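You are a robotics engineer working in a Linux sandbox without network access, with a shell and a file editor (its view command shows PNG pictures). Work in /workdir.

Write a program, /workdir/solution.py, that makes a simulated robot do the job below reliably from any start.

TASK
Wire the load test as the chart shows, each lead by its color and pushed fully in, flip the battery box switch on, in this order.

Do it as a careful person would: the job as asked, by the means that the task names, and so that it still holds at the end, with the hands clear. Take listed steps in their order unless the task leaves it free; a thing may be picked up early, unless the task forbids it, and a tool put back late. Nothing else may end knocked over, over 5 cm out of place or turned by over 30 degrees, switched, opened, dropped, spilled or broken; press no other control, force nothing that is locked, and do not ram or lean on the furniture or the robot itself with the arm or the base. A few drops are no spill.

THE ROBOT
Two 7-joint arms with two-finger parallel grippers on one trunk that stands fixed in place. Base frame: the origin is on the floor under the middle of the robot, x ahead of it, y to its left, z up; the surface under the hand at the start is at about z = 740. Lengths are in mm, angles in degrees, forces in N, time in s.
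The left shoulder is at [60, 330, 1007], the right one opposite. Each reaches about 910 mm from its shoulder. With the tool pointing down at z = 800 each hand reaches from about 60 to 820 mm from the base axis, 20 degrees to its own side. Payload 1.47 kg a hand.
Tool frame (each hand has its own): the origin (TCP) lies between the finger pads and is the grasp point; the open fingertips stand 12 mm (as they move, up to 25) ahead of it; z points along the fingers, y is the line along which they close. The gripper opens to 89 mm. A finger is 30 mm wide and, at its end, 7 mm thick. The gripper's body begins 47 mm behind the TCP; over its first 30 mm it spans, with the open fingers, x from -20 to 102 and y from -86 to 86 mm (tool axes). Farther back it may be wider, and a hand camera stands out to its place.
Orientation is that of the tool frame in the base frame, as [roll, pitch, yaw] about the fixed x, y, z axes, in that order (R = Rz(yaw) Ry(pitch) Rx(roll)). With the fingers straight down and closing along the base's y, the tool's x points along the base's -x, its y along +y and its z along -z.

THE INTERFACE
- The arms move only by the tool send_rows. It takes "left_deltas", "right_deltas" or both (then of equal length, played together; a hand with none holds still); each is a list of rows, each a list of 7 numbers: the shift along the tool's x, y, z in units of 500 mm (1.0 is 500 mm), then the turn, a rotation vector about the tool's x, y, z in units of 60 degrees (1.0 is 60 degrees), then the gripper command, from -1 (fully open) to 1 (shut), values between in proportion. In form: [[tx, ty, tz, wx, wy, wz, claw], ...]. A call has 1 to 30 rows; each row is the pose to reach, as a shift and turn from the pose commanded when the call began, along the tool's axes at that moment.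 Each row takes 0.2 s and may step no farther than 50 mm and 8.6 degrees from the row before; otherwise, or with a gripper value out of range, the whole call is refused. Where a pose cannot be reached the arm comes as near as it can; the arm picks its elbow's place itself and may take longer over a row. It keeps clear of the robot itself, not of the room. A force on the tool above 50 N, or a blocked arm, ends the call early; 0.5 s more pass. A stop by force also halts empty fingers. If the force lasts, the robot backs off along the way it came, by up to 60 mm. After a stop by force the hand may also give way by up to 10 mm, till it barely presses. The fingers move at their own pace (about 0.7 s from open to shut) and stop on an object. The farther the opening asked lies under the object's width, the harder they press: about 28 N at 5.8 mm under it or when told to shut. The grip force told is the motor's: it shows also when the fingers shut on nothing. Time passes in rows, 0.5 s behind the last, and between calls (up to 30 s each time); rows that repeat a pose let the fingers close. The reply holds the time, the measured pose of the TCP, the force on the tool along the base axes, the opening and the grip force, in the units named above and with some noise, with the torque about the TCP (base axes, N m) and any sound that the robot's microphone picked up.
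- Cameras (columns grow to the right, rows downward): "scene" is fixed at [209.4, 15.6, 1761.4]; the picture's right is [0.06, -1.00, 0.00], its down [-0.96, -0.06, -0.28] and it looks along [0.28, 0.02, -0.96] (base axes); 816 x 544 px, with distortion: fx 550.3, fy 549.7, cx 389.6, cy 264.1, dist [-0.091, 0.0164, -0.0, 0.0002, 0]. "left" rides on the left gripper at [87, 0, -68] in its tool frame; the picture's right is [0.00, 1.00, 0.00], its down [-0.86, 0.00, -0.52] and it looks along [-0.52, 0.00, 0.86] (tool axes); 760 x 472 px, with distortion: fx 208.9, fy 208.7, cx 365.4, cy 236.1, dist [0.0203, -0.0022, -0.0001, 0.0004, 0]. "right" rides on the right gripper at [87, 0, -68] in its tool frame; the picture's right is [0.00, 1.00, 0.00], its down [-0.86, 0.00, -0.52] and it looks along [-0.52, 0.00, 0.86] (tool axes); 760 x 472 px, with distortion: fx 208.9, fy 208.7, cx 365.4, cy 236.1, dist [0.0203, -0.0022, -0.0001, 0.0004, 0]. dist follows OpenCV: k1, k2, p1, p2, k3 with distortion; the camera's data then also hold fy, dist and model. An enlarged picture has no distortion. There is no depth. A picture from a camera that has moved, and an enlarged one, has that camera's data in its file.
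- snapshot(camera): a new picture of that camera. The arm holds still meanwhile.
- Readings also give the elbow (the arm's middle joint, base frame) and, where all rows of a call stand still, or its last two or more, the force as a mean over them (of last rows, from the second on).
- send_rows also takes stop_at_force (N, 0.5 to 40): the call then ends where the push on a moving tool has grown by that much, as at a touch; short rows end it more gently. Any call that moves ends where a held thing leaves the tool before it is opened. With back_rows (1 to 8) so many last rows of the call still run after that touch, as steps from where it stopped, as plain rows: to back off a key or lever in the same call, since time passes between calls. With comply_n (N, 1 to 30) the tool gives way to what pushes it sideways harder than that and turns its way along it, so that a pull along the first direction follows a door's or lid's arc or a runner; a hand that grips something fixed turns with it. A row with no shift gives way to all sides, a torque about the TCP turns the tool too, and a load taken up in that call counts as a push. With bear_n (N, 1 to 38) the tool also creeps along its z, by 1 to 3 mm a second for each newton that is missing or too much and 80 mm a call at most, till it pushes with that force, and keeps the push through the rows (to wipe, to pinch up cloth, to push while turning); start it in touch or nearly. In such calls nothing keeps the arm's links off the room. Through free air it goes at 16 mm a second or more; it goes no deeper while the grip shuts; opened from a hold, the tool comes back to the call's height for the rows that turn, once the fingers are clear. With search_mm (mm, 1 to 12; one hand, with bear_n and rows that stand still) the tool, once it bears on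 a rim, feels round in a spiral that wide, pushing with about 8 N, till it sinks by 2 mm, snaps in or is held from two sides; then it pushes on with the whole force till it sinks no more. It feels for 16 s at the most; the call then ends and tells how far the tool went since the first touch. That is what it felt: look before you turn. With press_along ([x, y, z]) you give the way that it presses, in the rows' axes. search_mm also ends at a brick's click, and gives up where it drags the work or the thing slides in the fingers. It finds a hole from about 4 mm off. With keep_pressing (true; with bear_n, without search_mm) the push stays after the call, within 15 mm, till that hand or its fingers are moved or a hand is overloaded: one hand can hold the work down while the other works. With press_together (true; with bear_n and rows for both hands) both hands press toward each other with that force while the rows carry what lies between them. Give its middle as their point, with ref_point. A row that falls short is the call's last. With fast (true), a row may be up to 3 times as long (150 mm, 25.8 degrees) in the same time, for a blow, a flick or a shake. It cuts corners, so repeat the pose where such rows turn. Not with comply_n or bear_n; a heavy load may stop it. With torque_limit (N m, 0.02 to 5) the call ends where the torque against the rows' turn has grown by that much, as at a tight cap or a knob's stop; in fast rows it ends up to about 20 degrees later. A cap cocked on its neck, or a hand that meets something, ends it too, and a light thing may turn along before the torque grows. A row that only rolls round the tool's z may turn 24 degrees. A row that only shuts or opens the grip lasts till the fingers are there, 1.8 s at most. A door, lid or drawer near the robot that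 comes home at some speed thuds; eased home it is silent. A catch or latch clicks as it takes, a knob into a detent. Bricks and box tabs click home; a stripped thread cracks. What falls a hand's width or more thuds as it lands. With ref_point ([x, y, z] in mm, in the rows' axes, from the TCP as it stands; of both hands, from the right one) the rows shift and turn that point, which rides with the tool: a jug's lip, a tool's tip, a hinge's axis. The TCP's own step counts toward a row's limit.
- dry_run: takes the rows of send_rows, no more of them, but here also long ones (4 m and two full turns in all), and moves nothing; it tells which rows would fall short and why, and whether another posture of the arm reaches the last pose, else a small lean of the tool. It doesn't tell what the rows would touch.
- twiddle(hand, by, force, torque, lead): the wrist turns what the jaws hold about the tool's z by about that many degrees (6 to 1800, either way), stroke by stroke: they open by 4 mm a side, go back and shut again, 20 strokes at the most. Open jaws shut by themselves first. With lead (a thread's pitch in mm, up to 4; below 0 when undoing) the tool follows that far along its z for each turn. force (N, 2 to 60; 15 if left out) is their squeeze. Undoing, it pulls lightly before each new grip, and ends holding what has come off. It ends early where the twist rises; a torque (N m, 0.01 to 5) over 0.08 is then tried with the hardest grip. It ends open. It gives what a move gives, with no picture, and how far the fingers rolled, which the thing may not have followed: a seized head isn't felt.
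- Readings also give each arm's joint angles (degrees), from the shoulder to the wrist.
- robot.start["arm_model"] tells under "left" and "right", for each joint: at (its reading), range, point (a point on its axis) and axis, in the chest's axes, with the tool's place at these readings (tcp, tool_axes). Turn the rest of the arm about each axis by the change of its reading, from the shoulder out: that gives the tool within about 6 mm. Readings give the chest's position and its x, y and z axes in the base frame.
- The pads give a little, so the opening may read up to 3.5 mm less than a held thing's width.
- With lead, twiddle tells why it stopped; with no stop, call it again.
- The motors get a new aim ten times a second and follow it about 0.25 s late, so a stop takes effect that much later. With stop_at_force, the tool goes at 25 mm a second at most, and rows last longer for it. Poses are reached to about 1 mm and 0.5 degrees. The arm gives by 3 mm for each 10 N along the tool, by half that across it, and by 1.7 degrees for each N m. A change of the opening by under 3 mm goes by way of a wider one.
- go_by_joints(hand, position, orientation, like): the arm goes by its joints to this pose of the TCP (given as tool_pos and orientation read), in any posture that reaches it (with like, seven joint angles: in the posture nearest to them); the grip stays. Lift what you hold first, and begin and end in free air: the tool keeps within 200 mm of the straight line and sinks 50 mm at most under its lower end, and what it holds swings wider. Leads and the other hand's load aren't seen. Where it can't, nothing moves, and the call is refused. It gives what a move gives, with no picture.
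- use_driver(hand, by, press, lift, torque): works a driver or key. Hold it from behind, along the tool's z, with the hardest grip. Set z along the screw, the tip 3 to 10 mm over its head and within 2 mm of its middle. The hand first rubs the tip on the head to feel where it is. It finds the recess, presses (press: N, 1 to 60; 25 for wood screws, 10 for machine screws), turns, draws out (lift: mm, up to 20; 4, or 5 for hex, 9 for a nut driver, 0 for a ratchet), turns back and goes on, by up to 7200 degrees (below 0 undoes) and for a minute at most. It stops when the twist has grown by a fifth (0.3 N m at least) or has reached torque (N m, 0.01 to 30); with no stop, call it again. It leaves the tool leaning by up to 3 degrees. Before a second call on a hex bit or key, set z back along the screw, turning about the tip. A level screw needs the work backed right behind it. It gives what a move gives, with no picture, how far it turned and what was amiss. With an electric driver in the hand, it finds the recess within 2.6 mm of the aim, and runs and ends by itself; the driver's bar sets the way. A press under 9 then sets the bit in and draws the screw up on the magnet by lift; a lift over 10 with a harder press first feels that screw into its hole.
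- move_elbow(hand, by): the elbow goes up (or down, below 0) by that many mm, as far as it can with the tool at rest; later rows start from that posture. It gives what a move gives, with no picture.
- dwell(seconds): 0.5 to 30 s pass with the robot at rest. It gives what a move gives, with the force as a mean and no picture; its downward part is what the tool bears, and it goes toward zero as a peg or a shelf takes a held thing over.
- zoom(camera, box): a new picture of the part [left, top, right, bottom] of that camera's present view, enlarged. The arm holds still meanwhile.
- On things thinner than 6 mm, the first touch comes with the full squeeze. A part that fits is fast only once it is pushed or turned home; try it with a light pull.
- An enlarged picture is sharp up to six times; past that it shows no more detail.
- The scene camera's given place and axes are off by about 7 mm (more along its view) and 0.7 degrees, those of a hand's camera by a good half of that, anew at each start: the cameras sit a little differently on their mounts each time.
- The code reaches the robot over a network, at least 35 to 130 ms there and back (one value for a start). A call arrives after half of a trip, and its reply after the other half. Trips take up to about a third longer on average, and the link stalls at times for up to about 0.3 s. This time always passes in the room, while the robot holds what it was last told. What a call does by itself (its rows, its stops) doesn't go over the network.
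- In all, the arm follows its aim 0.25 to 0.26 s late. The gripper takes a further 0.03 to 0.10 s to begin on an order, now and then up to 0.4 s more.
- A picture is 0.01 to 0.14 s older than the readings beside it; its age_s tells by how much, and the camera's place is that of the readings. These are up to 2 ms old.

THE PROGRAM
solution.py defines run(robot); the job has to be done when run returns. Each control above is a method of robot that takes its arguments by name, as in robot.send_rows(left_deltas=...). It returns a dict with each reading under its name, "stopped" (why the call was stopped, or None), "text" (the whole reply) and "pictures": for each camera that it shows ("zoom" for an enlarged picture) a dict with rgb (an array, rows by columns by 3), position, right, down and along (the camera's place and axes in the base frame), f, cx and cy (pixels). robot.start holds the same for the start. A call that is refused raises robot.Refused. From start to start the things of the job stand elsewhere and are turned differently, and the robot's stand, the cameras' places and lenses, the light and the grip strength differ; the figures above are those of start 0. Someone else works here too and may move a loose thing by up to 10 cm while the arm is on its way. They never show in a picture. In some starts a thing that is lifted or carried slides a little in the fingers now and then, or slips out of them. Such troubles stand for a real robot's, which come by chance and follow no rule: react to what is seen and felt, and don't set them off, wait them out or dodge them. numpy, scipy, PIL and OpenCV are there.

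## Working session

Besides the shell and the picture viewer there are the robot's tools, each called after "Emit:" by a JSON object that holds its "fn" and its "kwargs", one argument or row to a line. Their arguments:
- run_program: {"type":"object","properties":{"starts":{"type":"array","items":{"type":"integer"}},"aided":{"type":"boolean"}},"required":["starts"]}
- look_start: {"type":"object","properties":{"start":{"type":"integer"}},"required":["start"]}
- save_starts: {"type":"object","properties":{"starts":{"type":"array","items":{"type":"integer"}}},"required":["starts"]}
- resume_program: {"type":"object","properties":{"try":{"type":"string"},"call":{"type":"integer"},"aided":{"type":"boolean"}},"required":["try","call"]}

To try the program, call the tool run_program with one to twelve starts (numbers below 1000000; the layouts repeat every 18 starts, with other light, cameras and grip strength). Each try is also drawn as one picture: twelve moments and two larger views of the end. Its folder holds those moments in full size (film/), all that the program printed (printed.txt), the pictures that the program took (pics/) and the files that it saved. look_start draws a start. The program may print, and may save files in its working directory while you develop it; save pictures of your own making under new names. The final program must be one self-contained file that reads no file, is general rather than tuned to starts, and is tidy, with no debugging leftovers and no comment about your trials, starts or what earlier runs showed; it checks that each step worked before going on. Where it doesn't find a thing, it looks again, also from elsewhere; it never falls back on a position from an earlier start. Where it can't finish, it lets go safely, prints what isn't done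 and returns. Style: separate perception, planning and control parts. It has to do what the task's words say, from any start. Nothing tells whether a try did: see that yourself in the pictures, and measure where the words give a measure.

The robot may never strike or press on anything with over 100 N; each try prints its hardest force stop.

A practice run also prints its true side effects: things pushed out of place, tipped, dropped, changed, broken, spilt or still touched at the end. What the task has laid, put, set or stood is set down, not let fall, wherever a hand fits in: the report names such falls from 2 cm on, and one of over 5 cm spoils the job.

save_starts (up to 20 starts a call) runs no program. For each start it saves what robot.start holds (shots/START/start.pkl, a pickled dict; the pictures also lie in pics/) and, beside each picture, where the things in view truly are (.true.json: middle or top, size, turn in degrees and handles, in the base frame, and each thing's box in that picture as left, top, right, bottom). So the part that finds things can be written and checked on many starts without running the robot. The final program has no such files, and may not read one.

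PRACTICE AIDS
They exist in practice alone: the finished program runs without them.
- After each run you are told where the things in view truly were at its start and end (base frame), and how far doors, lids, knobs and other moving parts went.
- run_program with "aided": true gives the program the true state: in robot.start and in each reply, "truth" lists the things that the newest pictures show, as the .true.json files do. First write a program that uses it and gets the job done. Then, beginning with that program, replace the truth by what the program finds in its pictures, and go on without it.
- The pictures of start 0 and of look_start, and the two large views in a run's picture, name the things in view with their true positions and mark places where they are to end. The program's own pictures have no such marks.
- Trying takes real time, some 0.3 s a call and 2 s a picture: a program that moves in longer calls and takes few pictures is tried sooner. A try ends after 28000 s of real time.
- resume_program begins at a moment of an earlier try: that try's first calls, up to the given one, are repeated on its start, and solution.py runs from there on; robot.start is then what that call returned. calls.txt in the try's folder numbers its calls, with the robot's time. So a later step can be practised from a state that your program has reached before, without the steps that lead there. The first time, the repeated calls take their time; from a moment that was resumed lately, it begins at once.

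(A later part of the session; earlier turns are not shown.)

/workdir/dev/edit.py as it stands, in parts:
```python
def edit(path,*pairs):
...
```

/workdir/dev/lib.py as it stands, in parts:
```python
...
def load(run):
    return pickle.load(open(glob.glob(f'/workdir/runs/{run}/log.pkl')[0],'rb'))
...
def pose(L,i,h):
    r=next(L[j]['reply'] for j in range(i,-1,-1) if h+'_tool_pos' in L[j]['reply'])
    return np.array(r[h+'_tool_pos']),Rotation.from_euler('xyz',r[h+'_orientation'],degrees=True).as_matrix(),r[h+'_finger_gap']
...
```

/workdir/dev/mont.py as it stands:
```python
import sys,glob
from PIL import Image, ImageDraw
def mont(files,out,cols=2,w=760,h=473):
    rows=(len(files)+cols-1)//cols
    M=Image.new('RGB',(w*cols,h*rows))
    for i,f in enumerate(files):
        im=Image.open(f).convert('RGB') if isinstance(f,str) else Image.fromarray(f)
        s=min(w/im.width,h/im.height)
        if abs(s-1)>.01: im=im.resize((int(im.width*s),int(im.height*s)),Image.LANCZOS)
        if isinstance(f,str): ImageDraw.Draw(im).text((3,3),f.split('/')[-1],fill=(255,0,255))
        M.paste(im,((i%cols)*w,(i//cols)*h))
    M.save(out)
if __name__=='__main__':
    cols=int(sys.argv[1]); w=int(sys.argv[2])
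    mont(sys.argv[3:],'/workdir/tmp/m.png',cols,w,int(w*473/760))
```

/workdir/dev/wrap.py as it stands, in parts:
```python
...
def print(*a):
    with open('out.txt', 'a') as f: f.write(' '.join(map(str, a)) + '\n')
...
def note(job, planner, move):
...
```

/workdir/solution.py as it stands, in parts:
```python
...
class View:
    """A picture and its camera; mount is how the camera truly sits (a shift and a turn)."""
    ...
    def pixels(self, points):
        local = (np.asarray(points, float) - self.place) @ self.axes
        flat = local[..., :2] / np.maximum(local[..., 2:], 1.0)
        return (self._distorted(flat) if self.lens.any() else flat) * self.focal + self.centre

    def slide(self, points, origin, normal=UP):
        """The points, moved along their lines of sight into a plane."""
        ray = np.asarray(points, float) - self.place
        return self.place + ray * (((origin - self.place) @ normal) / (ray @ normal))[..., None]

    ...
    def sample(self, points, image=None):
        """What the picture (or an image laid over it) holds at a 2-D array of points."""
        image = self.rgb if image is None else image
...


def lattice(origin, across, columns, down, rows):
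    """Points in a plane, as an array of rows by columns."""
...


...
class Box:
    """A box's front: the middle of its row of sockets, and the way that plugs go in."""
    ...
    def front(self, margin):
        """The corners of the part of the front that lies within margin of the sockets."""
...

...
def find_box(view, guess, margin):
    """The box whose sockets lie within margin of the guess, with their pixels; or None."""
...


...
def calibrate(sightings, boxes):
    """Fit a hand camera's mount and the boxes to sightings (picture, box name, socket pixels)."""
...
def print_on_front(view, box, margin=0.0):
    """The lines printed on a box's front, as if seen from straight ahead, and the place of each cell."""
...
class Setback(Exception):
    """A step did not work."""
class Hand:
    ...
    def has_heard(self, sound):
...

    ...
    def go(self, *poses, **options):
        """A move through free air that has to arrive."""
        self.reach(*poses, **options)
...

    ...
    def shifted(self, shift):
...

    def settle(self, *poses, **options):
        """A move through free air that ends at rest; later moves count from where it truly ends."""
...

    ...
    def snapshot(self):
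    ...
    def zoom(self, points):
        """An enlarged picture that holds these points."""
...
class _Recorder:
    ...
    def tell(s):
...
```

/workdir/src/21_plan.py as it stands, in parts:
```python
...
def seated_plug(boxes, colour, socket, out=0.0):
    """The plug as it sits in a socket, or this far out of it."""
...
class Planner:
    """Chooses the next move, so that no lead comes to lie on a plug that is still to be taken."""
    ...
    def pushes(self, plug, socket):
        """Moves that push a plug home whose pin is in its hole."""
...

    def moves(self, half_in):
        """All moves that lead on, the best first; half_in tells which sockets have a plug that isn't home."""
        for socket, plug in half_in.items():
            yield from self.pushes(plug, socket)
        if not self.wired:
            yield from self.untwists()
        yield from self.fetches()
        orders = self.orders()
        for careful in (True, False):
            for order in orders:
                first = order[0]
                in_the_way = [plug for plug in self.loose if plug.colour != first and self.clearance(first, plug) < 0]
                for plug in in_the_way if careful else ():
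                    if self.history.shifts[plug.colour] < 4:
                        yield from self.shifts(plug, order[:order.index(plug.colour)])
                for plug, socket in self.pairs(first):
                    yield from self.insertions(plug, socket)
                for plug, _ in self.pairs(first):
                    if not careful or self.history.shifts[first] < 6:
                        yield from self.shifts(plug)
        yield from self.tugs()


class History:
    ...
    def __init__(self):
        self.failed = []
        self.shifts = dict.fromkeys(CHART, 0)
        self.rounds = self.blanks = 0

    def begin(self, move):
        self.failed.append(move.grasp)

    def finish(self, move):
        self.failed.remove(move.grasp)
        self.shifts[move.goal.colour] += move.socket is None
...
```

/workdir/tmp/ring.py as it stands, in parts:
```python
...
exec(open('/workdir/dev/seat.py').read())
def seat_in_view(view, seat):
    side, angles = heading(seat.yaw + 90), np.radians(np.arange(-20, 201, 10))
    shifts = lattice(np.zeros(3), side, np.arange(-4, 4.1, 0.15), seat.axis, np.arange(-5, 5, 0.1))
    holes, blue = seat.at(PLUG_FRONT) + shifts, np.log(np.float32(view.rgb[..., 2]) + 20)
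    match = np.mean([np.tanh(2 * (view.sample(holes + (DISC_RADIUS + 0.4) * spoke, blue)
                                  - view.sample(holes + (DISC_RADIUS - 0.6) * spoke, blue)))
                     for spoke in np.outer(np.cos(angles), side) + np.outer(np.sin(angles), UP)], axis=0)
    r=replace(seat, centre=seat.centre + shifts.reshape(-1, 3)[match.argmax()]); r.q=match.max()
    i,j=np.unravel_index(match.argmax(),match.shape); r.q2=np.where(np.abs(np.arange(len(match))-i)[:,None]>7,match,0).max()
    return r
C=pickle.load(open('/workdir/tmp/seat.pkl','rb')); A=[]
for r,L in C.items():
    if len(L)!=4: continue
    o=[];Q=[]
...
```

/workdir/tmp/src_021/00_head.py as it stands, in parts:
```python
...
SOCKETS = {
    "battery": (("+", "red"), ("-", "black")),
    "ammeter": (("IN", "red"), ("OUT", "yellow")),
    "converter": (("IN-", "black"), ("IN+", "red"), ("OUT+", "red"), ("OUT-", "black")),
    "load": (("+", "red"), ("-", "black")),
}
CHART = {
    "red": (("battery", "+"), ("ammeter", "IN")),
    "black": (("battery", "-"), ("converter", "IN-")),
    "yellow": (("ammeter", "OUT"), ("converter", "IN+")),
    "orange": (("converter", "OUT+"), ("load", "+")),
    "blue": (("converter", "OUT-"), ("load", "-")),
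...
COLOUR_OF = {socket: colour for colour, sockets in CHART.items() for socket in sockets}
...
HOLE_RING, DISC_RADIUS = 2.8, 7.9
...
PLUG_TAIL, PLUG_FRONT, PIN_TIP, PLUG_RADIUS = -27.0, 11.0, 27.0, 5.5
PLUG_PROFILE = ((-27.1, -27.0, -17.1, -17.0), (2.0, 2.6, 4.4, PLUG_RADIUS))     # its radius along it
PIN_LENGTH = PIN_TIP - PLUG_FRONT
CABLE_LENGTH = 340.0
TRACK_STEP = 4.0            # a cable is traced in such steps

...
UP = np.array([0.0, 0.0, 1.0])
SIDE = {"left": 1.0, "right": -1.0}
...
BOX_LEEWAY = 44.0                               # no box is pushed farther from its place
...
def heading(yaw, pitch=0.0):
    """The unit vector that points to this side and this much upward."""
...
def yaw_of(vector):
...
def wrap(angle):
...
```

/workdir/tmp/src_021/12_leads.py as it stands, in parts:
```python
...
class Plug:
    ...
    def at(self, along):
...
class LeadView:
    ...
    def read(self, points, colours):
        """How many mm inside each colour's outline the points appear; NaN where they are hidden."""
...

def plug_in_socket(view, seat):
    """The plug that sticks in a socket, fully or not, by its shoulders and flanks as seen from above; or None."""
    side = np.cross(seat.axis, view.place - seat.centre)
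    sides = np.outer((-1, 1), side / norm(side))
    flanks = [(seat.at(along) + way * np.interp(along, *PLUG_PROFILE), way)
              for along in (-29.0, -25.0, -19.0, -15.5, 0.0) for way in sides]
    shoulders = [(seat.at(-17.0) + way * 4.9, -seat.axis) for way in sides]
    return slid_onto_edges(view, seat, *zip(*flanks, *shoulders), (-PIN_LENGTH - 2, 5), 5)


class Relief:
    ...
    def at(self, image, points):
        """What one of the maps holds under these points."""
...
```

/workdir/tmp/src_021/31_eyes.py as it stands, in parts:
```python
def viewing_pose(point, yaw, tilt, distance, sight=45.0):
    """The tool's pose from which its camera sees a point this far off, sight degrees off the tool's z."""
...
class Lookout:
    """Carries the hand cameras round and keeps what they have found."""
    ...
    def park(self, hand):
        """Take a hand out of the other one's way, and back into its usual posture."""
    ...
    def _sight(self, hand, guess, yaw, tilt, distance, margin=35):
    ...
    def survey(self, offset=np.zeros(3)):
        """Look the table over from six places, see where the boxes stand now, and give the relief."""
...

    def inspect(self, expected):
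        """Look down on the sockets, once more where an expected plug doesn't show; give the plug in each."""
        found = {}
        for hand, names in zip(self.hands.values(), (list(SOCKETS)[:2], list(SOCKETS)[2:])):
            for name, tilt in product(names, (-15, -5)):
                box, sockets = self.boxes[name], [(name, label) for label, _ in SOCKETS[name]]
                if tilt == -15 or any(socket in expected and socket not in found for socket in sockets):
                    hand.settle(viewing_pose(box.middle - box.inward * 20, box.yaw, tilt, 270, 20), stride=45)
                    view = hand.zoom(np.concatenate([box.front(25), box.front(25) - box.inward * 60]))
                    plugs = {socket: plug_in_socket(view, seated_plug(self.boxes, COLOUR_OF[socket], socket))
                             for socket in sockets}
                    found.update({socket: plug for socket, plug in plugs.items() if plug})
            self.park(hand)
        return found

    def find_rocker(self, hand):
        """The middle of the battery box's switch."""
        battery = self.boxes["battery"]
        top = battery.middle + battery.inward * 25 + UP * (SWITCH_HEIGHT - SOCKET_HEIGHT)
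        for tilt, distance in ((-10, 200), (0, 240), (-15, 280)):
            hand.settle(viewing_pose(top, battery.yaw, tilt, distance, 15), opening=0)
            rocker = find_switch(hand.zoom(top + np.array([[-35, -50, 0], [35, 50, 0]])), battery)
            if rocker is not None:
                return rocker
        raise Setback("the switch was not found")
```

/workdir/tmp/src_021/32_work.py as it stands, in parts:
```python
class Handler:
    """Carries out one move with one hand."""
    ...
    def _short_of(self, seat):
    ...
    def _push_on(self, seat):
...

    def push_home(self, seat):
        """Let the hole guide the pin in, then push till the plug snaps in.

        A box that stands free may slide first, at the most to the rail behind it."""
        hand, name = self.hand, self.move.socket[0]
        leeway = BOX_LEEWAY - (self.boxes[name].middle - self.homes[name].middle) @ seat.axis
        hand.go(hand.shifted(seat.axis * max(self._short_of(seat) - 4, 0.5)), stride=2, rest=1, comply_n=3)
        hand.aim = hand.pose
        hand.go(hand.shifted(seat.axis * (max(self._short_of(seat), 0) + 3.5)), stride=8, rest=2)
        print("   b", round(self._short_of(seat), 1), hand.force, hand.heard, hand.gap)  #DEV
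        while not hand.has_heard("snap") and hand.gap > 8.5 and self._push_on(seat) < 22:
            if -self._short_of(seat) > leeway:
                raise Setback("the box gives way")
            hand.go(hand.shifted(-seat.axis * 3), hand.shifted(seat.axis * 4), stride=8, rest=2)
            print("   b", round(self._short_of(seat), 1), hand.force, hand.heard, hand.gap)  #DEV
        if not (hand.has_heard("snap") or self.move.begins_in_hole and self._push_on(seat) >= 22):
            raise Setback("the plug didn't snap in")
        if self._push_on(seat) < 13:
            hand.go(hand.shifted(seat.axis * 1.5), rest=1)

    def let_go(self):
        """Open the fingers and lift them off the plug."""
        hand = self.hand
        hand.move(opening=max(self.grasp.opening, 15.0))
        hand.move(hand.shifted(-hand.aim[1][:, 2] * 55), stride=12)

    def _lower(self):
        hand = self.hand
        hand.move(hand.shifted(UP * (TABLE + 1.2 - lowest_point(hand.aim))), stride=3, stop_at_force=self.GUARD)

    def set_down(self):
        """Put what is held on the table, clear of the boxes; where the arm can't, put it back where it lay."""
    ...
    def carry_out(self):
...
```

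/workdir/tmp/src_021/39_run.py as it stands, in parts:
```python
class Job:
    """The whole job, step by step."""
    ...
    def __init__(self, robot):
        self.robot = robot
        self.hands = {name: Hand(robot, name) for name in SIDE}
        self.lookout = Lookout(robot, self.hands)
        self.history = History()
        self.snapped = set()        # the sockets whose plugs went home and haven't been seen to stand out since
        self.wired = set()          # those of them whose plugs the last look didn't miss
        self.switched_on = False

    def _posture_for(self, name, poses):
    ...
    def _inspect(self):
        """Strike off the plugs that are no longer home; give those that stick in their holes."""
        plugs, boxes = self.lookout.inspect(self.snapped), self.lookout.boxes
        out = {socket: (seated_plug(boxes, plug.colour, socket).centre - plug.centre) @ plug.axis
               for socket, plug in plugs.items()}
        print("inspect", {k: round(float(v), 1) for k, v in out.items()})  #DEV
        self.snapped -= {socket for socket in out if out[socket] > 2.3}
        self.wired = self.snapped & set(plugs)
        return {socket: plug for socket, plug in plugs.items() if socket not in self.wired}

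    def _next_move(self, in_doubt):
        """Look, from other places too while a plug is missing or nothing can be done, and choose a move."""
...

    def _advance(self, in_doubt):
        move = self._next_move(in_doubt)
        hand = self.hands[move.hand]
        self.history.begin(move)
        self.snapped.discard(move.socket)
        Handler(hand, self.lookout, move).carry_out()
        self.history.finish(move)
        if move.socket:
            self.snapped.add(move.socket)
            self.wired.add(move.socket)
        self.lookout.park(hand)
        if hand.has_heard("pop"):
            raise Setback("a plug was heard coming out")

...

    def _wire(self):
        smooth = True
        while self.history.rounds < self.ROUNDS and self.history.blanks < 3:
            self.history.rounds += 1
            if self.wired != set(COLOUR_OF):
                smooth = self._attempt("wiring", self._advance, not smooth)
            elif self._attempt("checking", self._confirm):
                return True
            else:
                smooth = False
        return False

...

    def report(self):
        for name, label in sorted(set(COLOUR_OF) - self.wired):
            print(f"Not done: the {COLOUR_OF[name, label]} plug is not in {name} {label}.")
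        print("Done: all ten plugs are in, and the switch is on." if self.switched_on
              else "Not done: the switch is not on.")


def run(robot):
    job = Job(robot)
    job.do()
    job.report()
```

View /workdir/tmp/m.png

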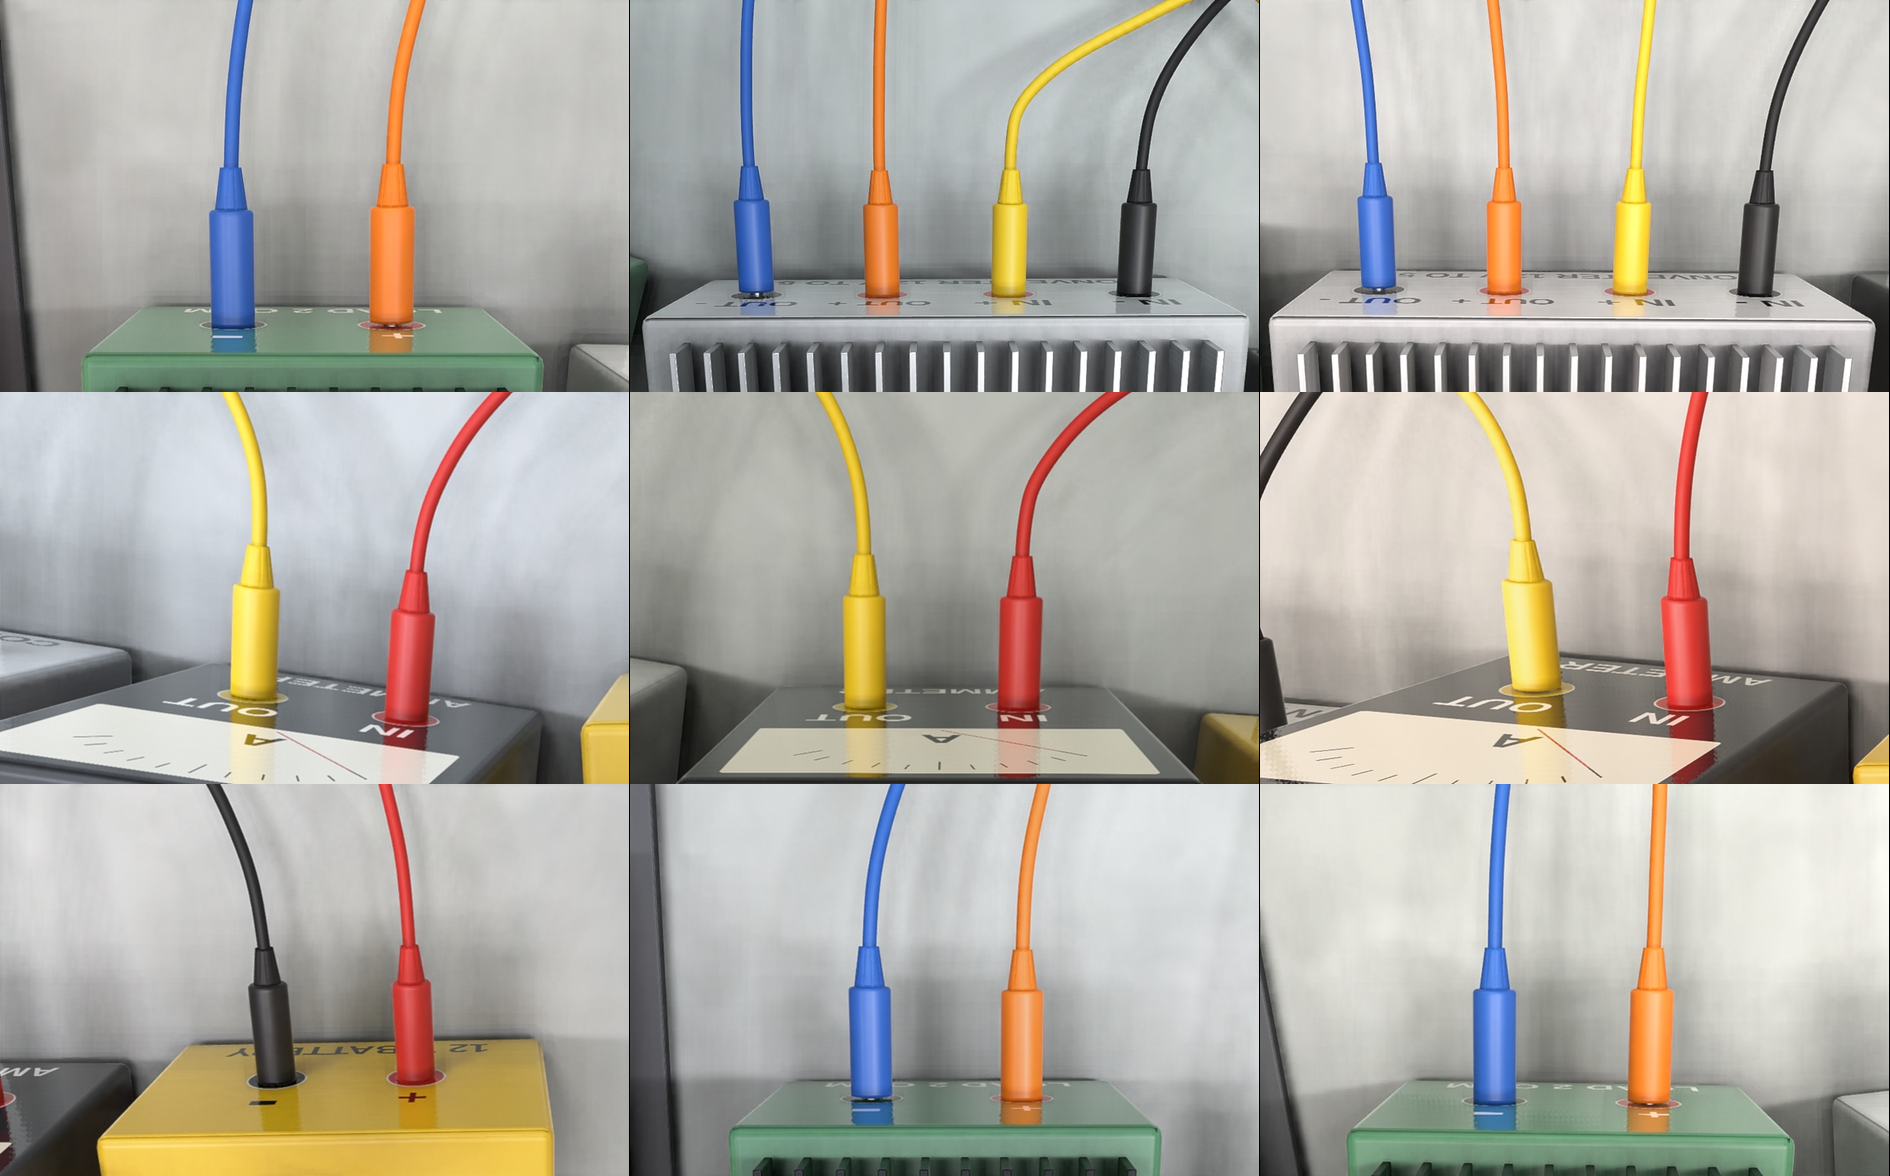

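View /workdir/tmp/m2.png

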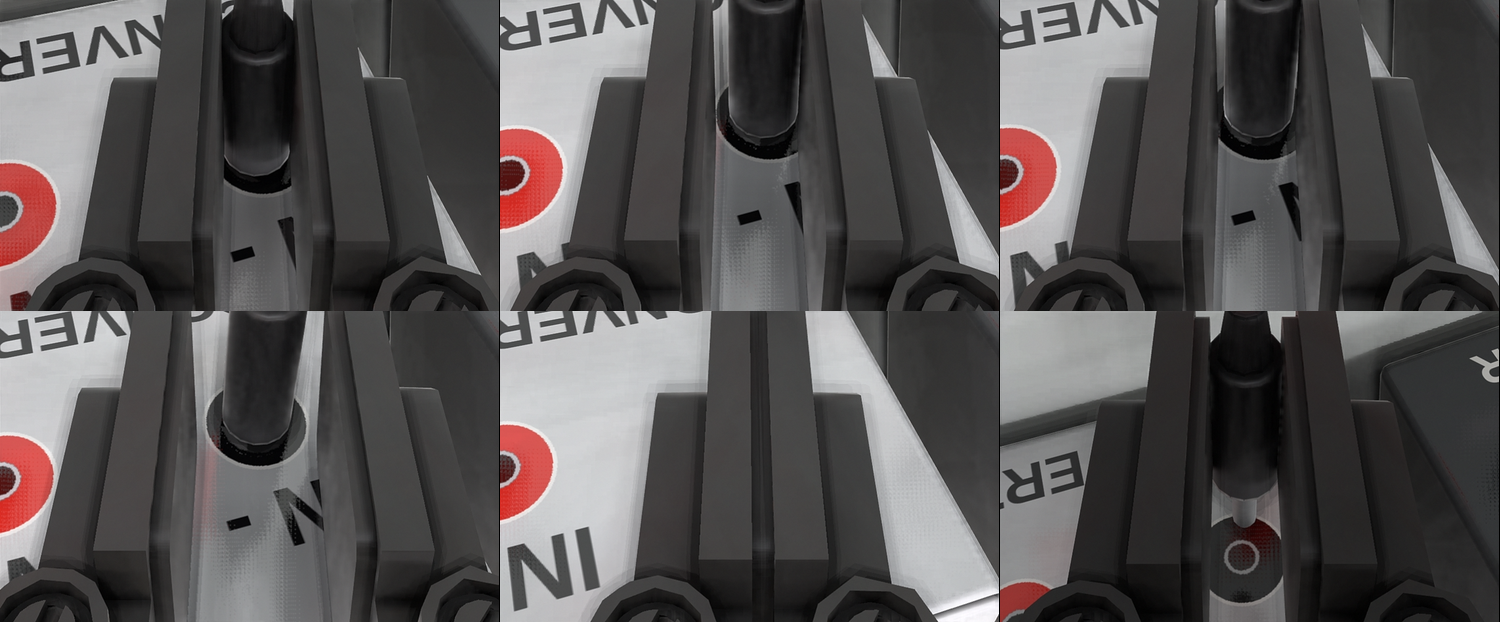

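```bash
cd /workdir && python - <<'EOF'
exec(open('/workdir/dev/lib.py').read())
R=[]
for d in sorted(glob.glob('runs/021*')+glob.glob('runs/020_start121')+glob.glob('runs/019_start111')):
    L=load(d.split('/')[-1])
    for i,e in enumerate(L):
        k=e['kw']
        if 'comply_n' not in k: continue
        h='left' if 'left_deltas' in k else 'right'
        j=next(j for j in range(i,len(L)) if L[j]['reply'][h+'_finger_gap']>13.5)
        P=lambda j:np.array(L[j]['reply'][h+'_tool_pos']); F=lambda j:L[j]['reply'][h+'_wrist_force'][0]
        A=pose(L,j+1,h)[1]; ax=heading(yaw_of(-A[:,0]))
        R.append((-F(j-1),(P(j)-P(j-1))@ax,-F(j),(P(j+1)+55*A[:,2]-P(j))@ax,j-i))
R=np.array(R); R=R[np.argsort(R[:,0])]
print('push, jump on opening, force after opening, lag, calls'); print(R[::12]); print(R[-8:]); print(np.sort(R[:,2])[-8:])
EOF
```

```text
push, jump on opening, force after opening, lag, calls
[[ 6.7   0.    0.4   4.87  3.  ]
 [ 9.5   0.87 -0.    4.4   3.  ]
 [10.6   0.    0.5   3.96  3.  ]
 [11.3   0.   -0.5   5.01  3.  ]
 [12.1   0.1  -0.6   3.15  3.  ]
 [12.8  -0.1   0.3   3.79  2.  ]
 [13.1   0.1  -0.5   5.11  3.  ]
 [13.8   0.    0.9   6.45  4.  ]
 [14.4   0.2   0.8   5.95  3.  ]
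 [15.    0.1  -1.2   6.36  3.  ]
 [15.4  -0.    0.4   5.86  3.  ]
 [16.1   0.1  -0.8   7.77  4.  ]]
[[16.3   0.   -0.4   7.01  3.  ]
 [16.8   0.   -0.4   5.8   3.  ]
 [16.8   0.   -0.2   6.12  3.  ]
 [16.9   0.02  0.6   7.44  3.  ]
 [17.    0.1   0.7   8.64  3.  ]
 [23.1   0.   -0.    9.3   3.  ]
 [23.3  -0.2   0.7  10.13  4.  ]
 [28.5  -0.46  2.1  14.59 12.  ]]
[0.9 1.  1.  1.  1.  1.3 1.3 2.1]
```

```bash
cd /workdir && cat > tmp/e.py <<'EOF'
exec(open('dev/edit.py').read())
edit('src/00_head.py',
("""PIN_LENGTH = PIN_TIP - PLUG_FRONT
""","""PIN_LENGTH = PIN_TIP - PLUG_FRONT
FLUSH, SNAP_PLAY = 0.35, 2.0        # how far a plug may be seen to stand out when fully in, and when just snapped in
"""))
edit('src/12_leads.py',
('''def plug_in_socket(view, seat):
''','''def seat_in_view(view, seat):
    """A plug's seat just where a view from above has it, by the upper rim of the socket's disc."""
    side, angles = heading(seat.yaw + 90), np.radians(np.arange(-20, 201, 10))
    shifts = lattice(np.zeros(3), side, np.arange(-4, 4.1, 0.15), seat.axis, np.arange(-5, 5, 0.1))
    holes, blue = seat.at(PLUG_FRONT) + shifts, np.log(np.float32(view.rgb[..., 2]) + 20)
    match = sum(np.tanh(2 * (view.sample(holes + (DISC_RADIUS + 0.4) * spoke, blue)
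                             - view.sample(holes + (DISC_RADIUS - 0.6) * spoke, blue)))
                for spoke in np.outer(np.cos(angles), side) + np.outer(np.sin(angles), UP))
    return replace(seat, centre=seat.centre + shifts.reshape(-1, 3)[match.argmax()])


def plug_in_socket(view, seat):
'''))
edit('src/21_plan.py',
("""        self.shifts = dict.fromkeys(CHART, 0)
""","""        self.shifts, self.pushes = dict.fromkeys(CHART, 0), dict.fromkeys(COLOUR_OF, 0)
"""),
('''    def moves(self, half_in):
''','''    def last_pushes(self, proud):
        """Moves for the plugs that have snapped in but still stand out a little."""
        for socket, plug in proud.items():
            if self.history.pushes[socket] < 4:
                yield from self.pushes(plug, socket)

    def moves(self, half_in):
'''),
("""        self.failed.append(move.grasp)
""","""        self.failed.append(move.grasp)
        if move.begins_in_hole:
            self.pushes[move.socket] += 1
"""))
edit('src/31_eyes.py',
(('    def inspect(self, expected):','    def find_rocker'),
'''    def inspect(self, expected):
        """Look down on the sockets, once more where an expected plug doesn't show flush.

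        Give the plug in each socket that has one, and how far it stands out."""
        plugs, out = {}, {}
        for hand, names in zip(self.hands.values(), (list(SOCKETS)[:2], list(SOCKETS)[2:])):
            for name, (look, tilt) in product(names, enumerate((18, 14))):
                box, sockets = self.boxes[name], [(name, label) for label, _ in SOCKETS[name]]
                if look and all(out.get(socket, PIN_LENGTH) < FLUSH for socket in expected & set(sockets)):
                    continue
                hand.settle(viewing_pose(box.middle - box.inward * 20, box.yaw, tilt, 250, 0), stride=45)
                view = hand.zoom(np.concatenate([box.front(25), box.front(25) - box.inward * 60]))
                for socket in sockets:
                    seat = seat_in_view(view, seated_plug(self.boxes, COLOUR_OF[socket], socket))
                    plug = plug_in_socket(view, seat)
                    if plug:
                        plugs[socket], out[socket] = plug, (seat.centre - plug.centre) @ seat.axis
                print("   look", look, name, [round(float(out.get(s, 99)), 1) for s in sockets], hand.fell_short)  #DEV
            self.park(hand)
        return plugs, out

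'''))
edit('src/32_work.py',
(('    def push_home(self, seat):','    def _lower'),
'''    def push_home(self, seat):
        """Let the hole guide the pin in, then push till the plug snaps in.

        A box that stands free may slide first, at the most to the rail behind it.
        A plug that was found in its hole may have snapped before: it gets a short push, and a look must tell."""
        hand, name = self.hand, self.move.socket[0]
        strokes, force = (3, 16) if self.move.begins_in_hole else (16, 22)
        leeway = BOX_LEEWAY - (self.boxes[name].middle - self.homes[name].middle) @ seat.axis
        hand.go(hand.shifted(seat.axis * max(self._short_of(seat) - 4, 0.5)), stride=2, rest=1, comply_n=3)
        hand.aim = hand.pose
        hand.go(hand.shifted(seat.axis * (max(self._short_of(seat), 0) + 3.5)), stride=8, rest=2)
        print("   b", round(self._short_of(seat), 1), hand.force, hand.heard, hand.gap)  #DEV
        while strokes and not hand.has_heard("snap") and hand.gap > 8.5 and self._push_on(seat) < force:
            if -self._short_of(seat) > leeway:
                raise Setback("the box gives way")
            hand.go(hand.shifted(-seat.axis * 3), hand.shifted(seat.axis * 4), stride=8, rest=2)
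            strokes -= 1
            print("   b", round(self._short_of(seat), 1), hand.force, hand.heard, hand.gap)  #DEV
        if not (hand.has_heard("snap") or self.move.begins_in_hole):
            raise Setback("the plug didn't snap in")
        if self._push_on(seat) < 13:
            hand.go(hand.shifted(seat.axis * 1.5), rest=1)

    def let_go(self):
        """Open the fingers, take back what the arm has given in a push, and lift them off the plug."""
        hand, inward = self.hand, self.move.goal.axis
        hand.move(opening=max(self.grasp.opening, 15.0))
        place, axes = hand.shifted(inward * ((hand.pose[0] - hand.aim[0]) @ inward)) if self.in_hole else hand.aim
        hand.move((place, axes), (place - axes[:, 2] * 55, axes), stride=12)

'''))
edit('src/39_run.py',
("""        self.switched_on = False
""","""        self.proud = {}             # and of these, the ones whose plugs stand out a little, with the plugs
        self.switched_on = False
"""),
(('        plugs, boxes = self.lookout.inspect','        print("inspect"'),
'''        plugs, out = self.lookout.inspect(self.snapped)
'''),
("""out[socket] > 2.3}
        self.wired = self.snapped & set(plugs)
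""","""out[socket] > SNAP_PLAY}
        self.wired = self.snapped & set(plugs)
        self.proud = {socket: plug for socket, plug in plugs.items() if socket in self.wired and out[socket] > FLUSH}
"""),
(('    def _advance(self, in_doubt):','    def _wire(self)'),
'''    def _make(self, move):
        hand = self.hands[move.hand]
        self.history.begin(move)
        self.snapped -= {move.socket} - self.wired
        Handler(hand, self.lookout, move).carry_out()
        self.history.finish(move)
        if move.socket:
            self.snapped.add(move.socket)
            self.wired.add(move.socket)
        self.lookout.park(hand)
        if hand.has_heard("pop"):
            raise Setback("a plug was heard coming out")

    def _advance(self, in_doubt):
        self._make(self._next_move(in_doubt))

    def _confirm(self):
        """See that every plug is home, and push flush those that stand out a little."""
        while True:
            relief = self.lookout.survey()
            self._inspect()
            if self.wired != set(COLOUR_OF):
                raise Setback("not every plug is home")
            planner = Planner(self.lookout.boxes, relief, [], self.wired, self._posture_for, self.history)
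            move = next(planner.last_pushes(self.proud), None)
            if move is None:
                return
            note(self, planner, move)  #DEV
            self._make(move)

'''),
(('    def report(self):','def run(robot)'),
'''    def report(self):
        for name, label in sorted((set(COLOUR_OF) - self.wired) | set(self.proud)):
            print(f"Not done: the {COLOUR_OF[name, label]} plug is not fully in {name} {label}.")
        if not self.switched_on:
            print("Not done: the switch is not on.")
        elif not self.proud:
            print("Done: all ten plugs are fully in, and the switch is on.")


'''))
EOF
python tmp/e.py && sh dev/build.sh final && awk 'length>120' solution.py | wc -l && diff tmp/solution_022.py solution.py | grep -c '^[<>]'
for r in 023_start727145 022_start160261 023_start853331 022_start304201 022_start45848; do echo $r; tail -n 38 runs/$r/calls.txt | awk '{printf "%s%s ", $1,substr($4,1,1)}'; echo; done
cat > dev/resume_end.py <<'EOF'
# builds solution.py to resume a finished try before its last check: resume_end.py run
exec(open('/workdir/dev/lib.py').read())
C=pickle.load(open('/workdir/tmp/seat.pkl','rb')); run=sys.argv[1]
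import json
def V(f,m=np.zeros(6)):
    j=json.load(open(f)); j['rgb']=cv2.imread(f[:-4]+'png')[...,::-1].copy(); return View(j,m)
F=sorted(glob.glob(f'/workdir/runs/{run}/pics/*_zoom.json'))[:11]; M={}
for h,fs,names in(('left',F[:6],['battery']+['ammeter']*4+['converter']),('right',F[6:],['converter']+['load']*4)):
    S=[];B={}
    for f,n in zip(fs,names):
        v=V(f); hh,w=v.rgb.shape[:2]; ray=v.axes@np.array([(w/2-v.centre[0])/v.focal[0],(hh/2-v.centre[1])/v.focal[1],1])
        r=find_box(v,B.get(n) or Box(n,v.slide(v.place+ray,UP*782.),0.),40)
        if r: B.setdefault(n,r[0]); S.append((v.picture,n,r[1]))
    M[h]=calibrate(S,B)[0]; print(h,len(S),M[h])
boxes={}
for k,(f,n,mid,yaw) in enumerate(C[run]):
    v0,v=V(f),V(f,M['left' if k<2 else 'right']); px=v0.pixels(Box(n,mid,yaw).sockets)
    H=v.slide(v.place+np.c_[(px-v.centre)/v.focal,np.ones(len(px))]@v.axes.T,UP*782.); boxes[n]=(H.mean(0).tolist(),wrap(yaw_of(H[0]-H[-1])-90))
print(boxes)
src=''.join(open(f).read() for f in sorted(glob.glob('/workdir/src/*.py')))+open('/workdir/dev/wrap.py').read()
src+=f'''
_S={dict(boxes=boxes,mounts={n:m.tolist() for n,m in M.items()})!r}
def _find(self):
    self.boxes={{n:Box(n,np.array(b[0]),b[1]) for n,b in _S['boxes'].items()}}; self.homes=dict(self.boxes); self.centre=np.mean([b.middle for b in self.boxes.values()],0)-UP*42
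    for (n,h),own in zip(self.hands.items(),(list(SOCKETS)[:2],list(SOCKETS)[2:])):
        h.mount=np.array(_S['mounts'][n])
        for b in own: self.prints[b]=print_on_front(self._sight(h,self.boxes[b],0,8,290)[0],self.boxes[b])[0]
        self.park(h)
Lookout.find_boxes=_find
_init=Job.__init__
def _new(self,robot): robot.start['pictures']={{n:robot.snapshot(camera=n)['pictures'][n] for n in SIDE}}; _init(self,robot); self.wired=set(COLOUR_OF); self.snapped=set(self.wired); self.history.rounds=2
Job.__init__=_new
'''
open('/workdir/solution.py','w').write(src)
EOF
python dev/resume_end.py 022_start160261
```

```text
1772 solution.py
0
104
023_start727145
542s 543s 544s 545z 546s 547z 548s 549z 550s 551s 552z 553s 554z 555s 556z 557s 558g 559s 560z 561s 562z 563s 564s 565z 566s 567z 568s 569s 570z 571s 572s 573s 574s 575s 576s 577s 578s 579s 
022_start160261
458s 459s 460s 461s 462z 463s 464z 465s 466z 467s 468s 469z 470s 471z 472s 473z 474s 475s 476z 477s 478z 479s 480s 481z 482s 483z 484s 485s 486z 487s 488s 489s 490s 491s 492s 493s 494s 495s 
023_start853331
483s 484s 485s 486s 487z 488s 489z 490s 491z 492s 493s 494z 495s 496z 497s 498z 499s 500s 501z 502s 503z 504s 505s 506z 507s 508z 509s 510s 511z 512s 513s 514s 515s 516s 517s 518s 519s 520s 
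022_start304201
456s 457s 458s 459s 460z 461s 462z 463s 464z 465s 466s 467z 468s 469z 470s 471z 472s 473s 474z 475s 476z 477s 478s 479z 480s 481z 482s 483s 484z 485s 486s 487s 488s 489s 490s 491s 492s 493s 
022_start45848
573s 574s 575s 576z 577s 578z 579s 580z 581s 582s 583z 584s 585z 586s 587z 588s 589g 590s 591z 592s 593z 594s 595s 596z 597s 598z 599s 600s 601z 602s 603s 604s 605s 606s 607s 608s 609s 610s 
left 6 [-4.32 -0.31  4.81 -0.15 -0.22 -0.08]
right 5 [-2.02  2.27 -1.9   0.08  0.07  0.09]
{'battery': ([474.37859541363275, 274.3920977141554, 782.0], 7.7695927771526385), 'ammeter': ([511.86004756345267, 147.84320209115134, 782.0], -0.7084916322703521), 'converter': ([502.08486602988637, -13.218882613322968, 782.0], 7.7528245311822275), 'load': ([502.0759702705309, -167.04549013140678, 782.0], -10.39980438416734)}
```

```bash
cd /workdir && ls runs | tail -5 && wc -l solution.py src/*.py && cat dev/resume_end.py
```

```text
023_start76587
023_start826364
023_start853331
023_start882831
024_start727145
  1849 solution.py
   118 src/00_head.py
    71 src/10_view.py
   193 src/11_boxes.py
   297 src/12_leads.py
    60 src/20_arm.py
   449 src/21_plan.py
   136 src/30_hand.py
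   133 src/31_eyes.py
   206 src/32_work.py
   127 src/39_run.py
  3639 total
# builds solution.py to resume a finished try before its last check: resume_end.py run
exec(open('/workdir/dev/lib.py').read())
C=pickle.load(open('/workdir/tmp/seat.pkl','rb')); run=sys.argv[1]
import json
def V(f,m=np.zeros(6)):
    j=json.load(open(f)); j['rgb']=cv2.imread(f[:-4]+'png')[...,::-1].copy(); return View(j,m)
F=sorted(glob.glob(f'/workdir/runs/{run}/pics/*_zoom.json'))[:11]; M={}
for h,fs,names in(('left',F[:6],['battery']+['ammeter']*4+['converter']),('right',F[6:],['converter']+['load']*4)):
    S=[];B={}
    for f,n in zip(fs,names):
        v=V(f); hh,w=v.rgb.shape[:2]; ray=v.axes@np.array([(w/2-v.centre[0])/v.focal[0],(hh/2-v.centre[1])/v.focal[1],1])
        r=find_box(v,B.get(n) or Box(n,v.slide(v.place+ray,UP*782.),0.),40)
        if r: B.setdefault(n,r[0]); S.append((v.picture,n,r[1]))
    M[h]=calibrate(S,B)[0]; print(h,len(S),M[h])
boxes={}
for k,(f,n,mid,yaw) in enumerate(C[run]):
    v0,v=V(f),V(f,M['left' if k<2 else 'right']); px=v0.pixels(Box(n,mid,yaw).sockets)
    H=v.slide(v.place+np.c_[(px-v.centre)/v.focal,np.ones(len(px))]@v.axes.T,UP*782.); boxes[n]=(H.mean(0).tolist(),wrap(yaw_of(H[0]-H[-1])-90))
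print(boxes)
src=''.join(open(f).read() for f in sorted(glob.glob('/workdir/src/*.py')))+open('/workdir/dev/wrap.py').read()
src+=f'''
_S={dict(boxes=boxes,mounts={n:m.tolist() for n,m in M.items()})!r}
def _find(self):
    self.boxes={{n:Box(n,np.array(b[0]),b[1]) for n,b in _S['boxes'].items()}}; self.homes=dict(self.boxes); self.centre=np.mean([b.middle for b in self.boxes.values()],0)-UP*42
    for (n,h),own in zip(self.hands.items(),(list(SOCKETS)[:2],list(SOCKETS)[2:])):
        h.mount=np.array(_S['mounts'][n])
        for b in own: self.prints[b]=print_on_front(self._sight(h,self.boxes[b],0,8,290)[0],self.boxes[b])[0]
        self.park(h)
Lookout.find_boxes=_find
_init=Job.__init__
def _new(self,robot): robot.start['pictures']={{n:robot.snapshot(camera=n)['pictures'][n] for n in SIDE}}; _init(self,robot); self.wired=set(COLOUR_OF); self.snapped=set(self.wired); self.history.rounds=2
Job.__init__=_new
'''
open('/workdir/solution.py','w').write(src)
```

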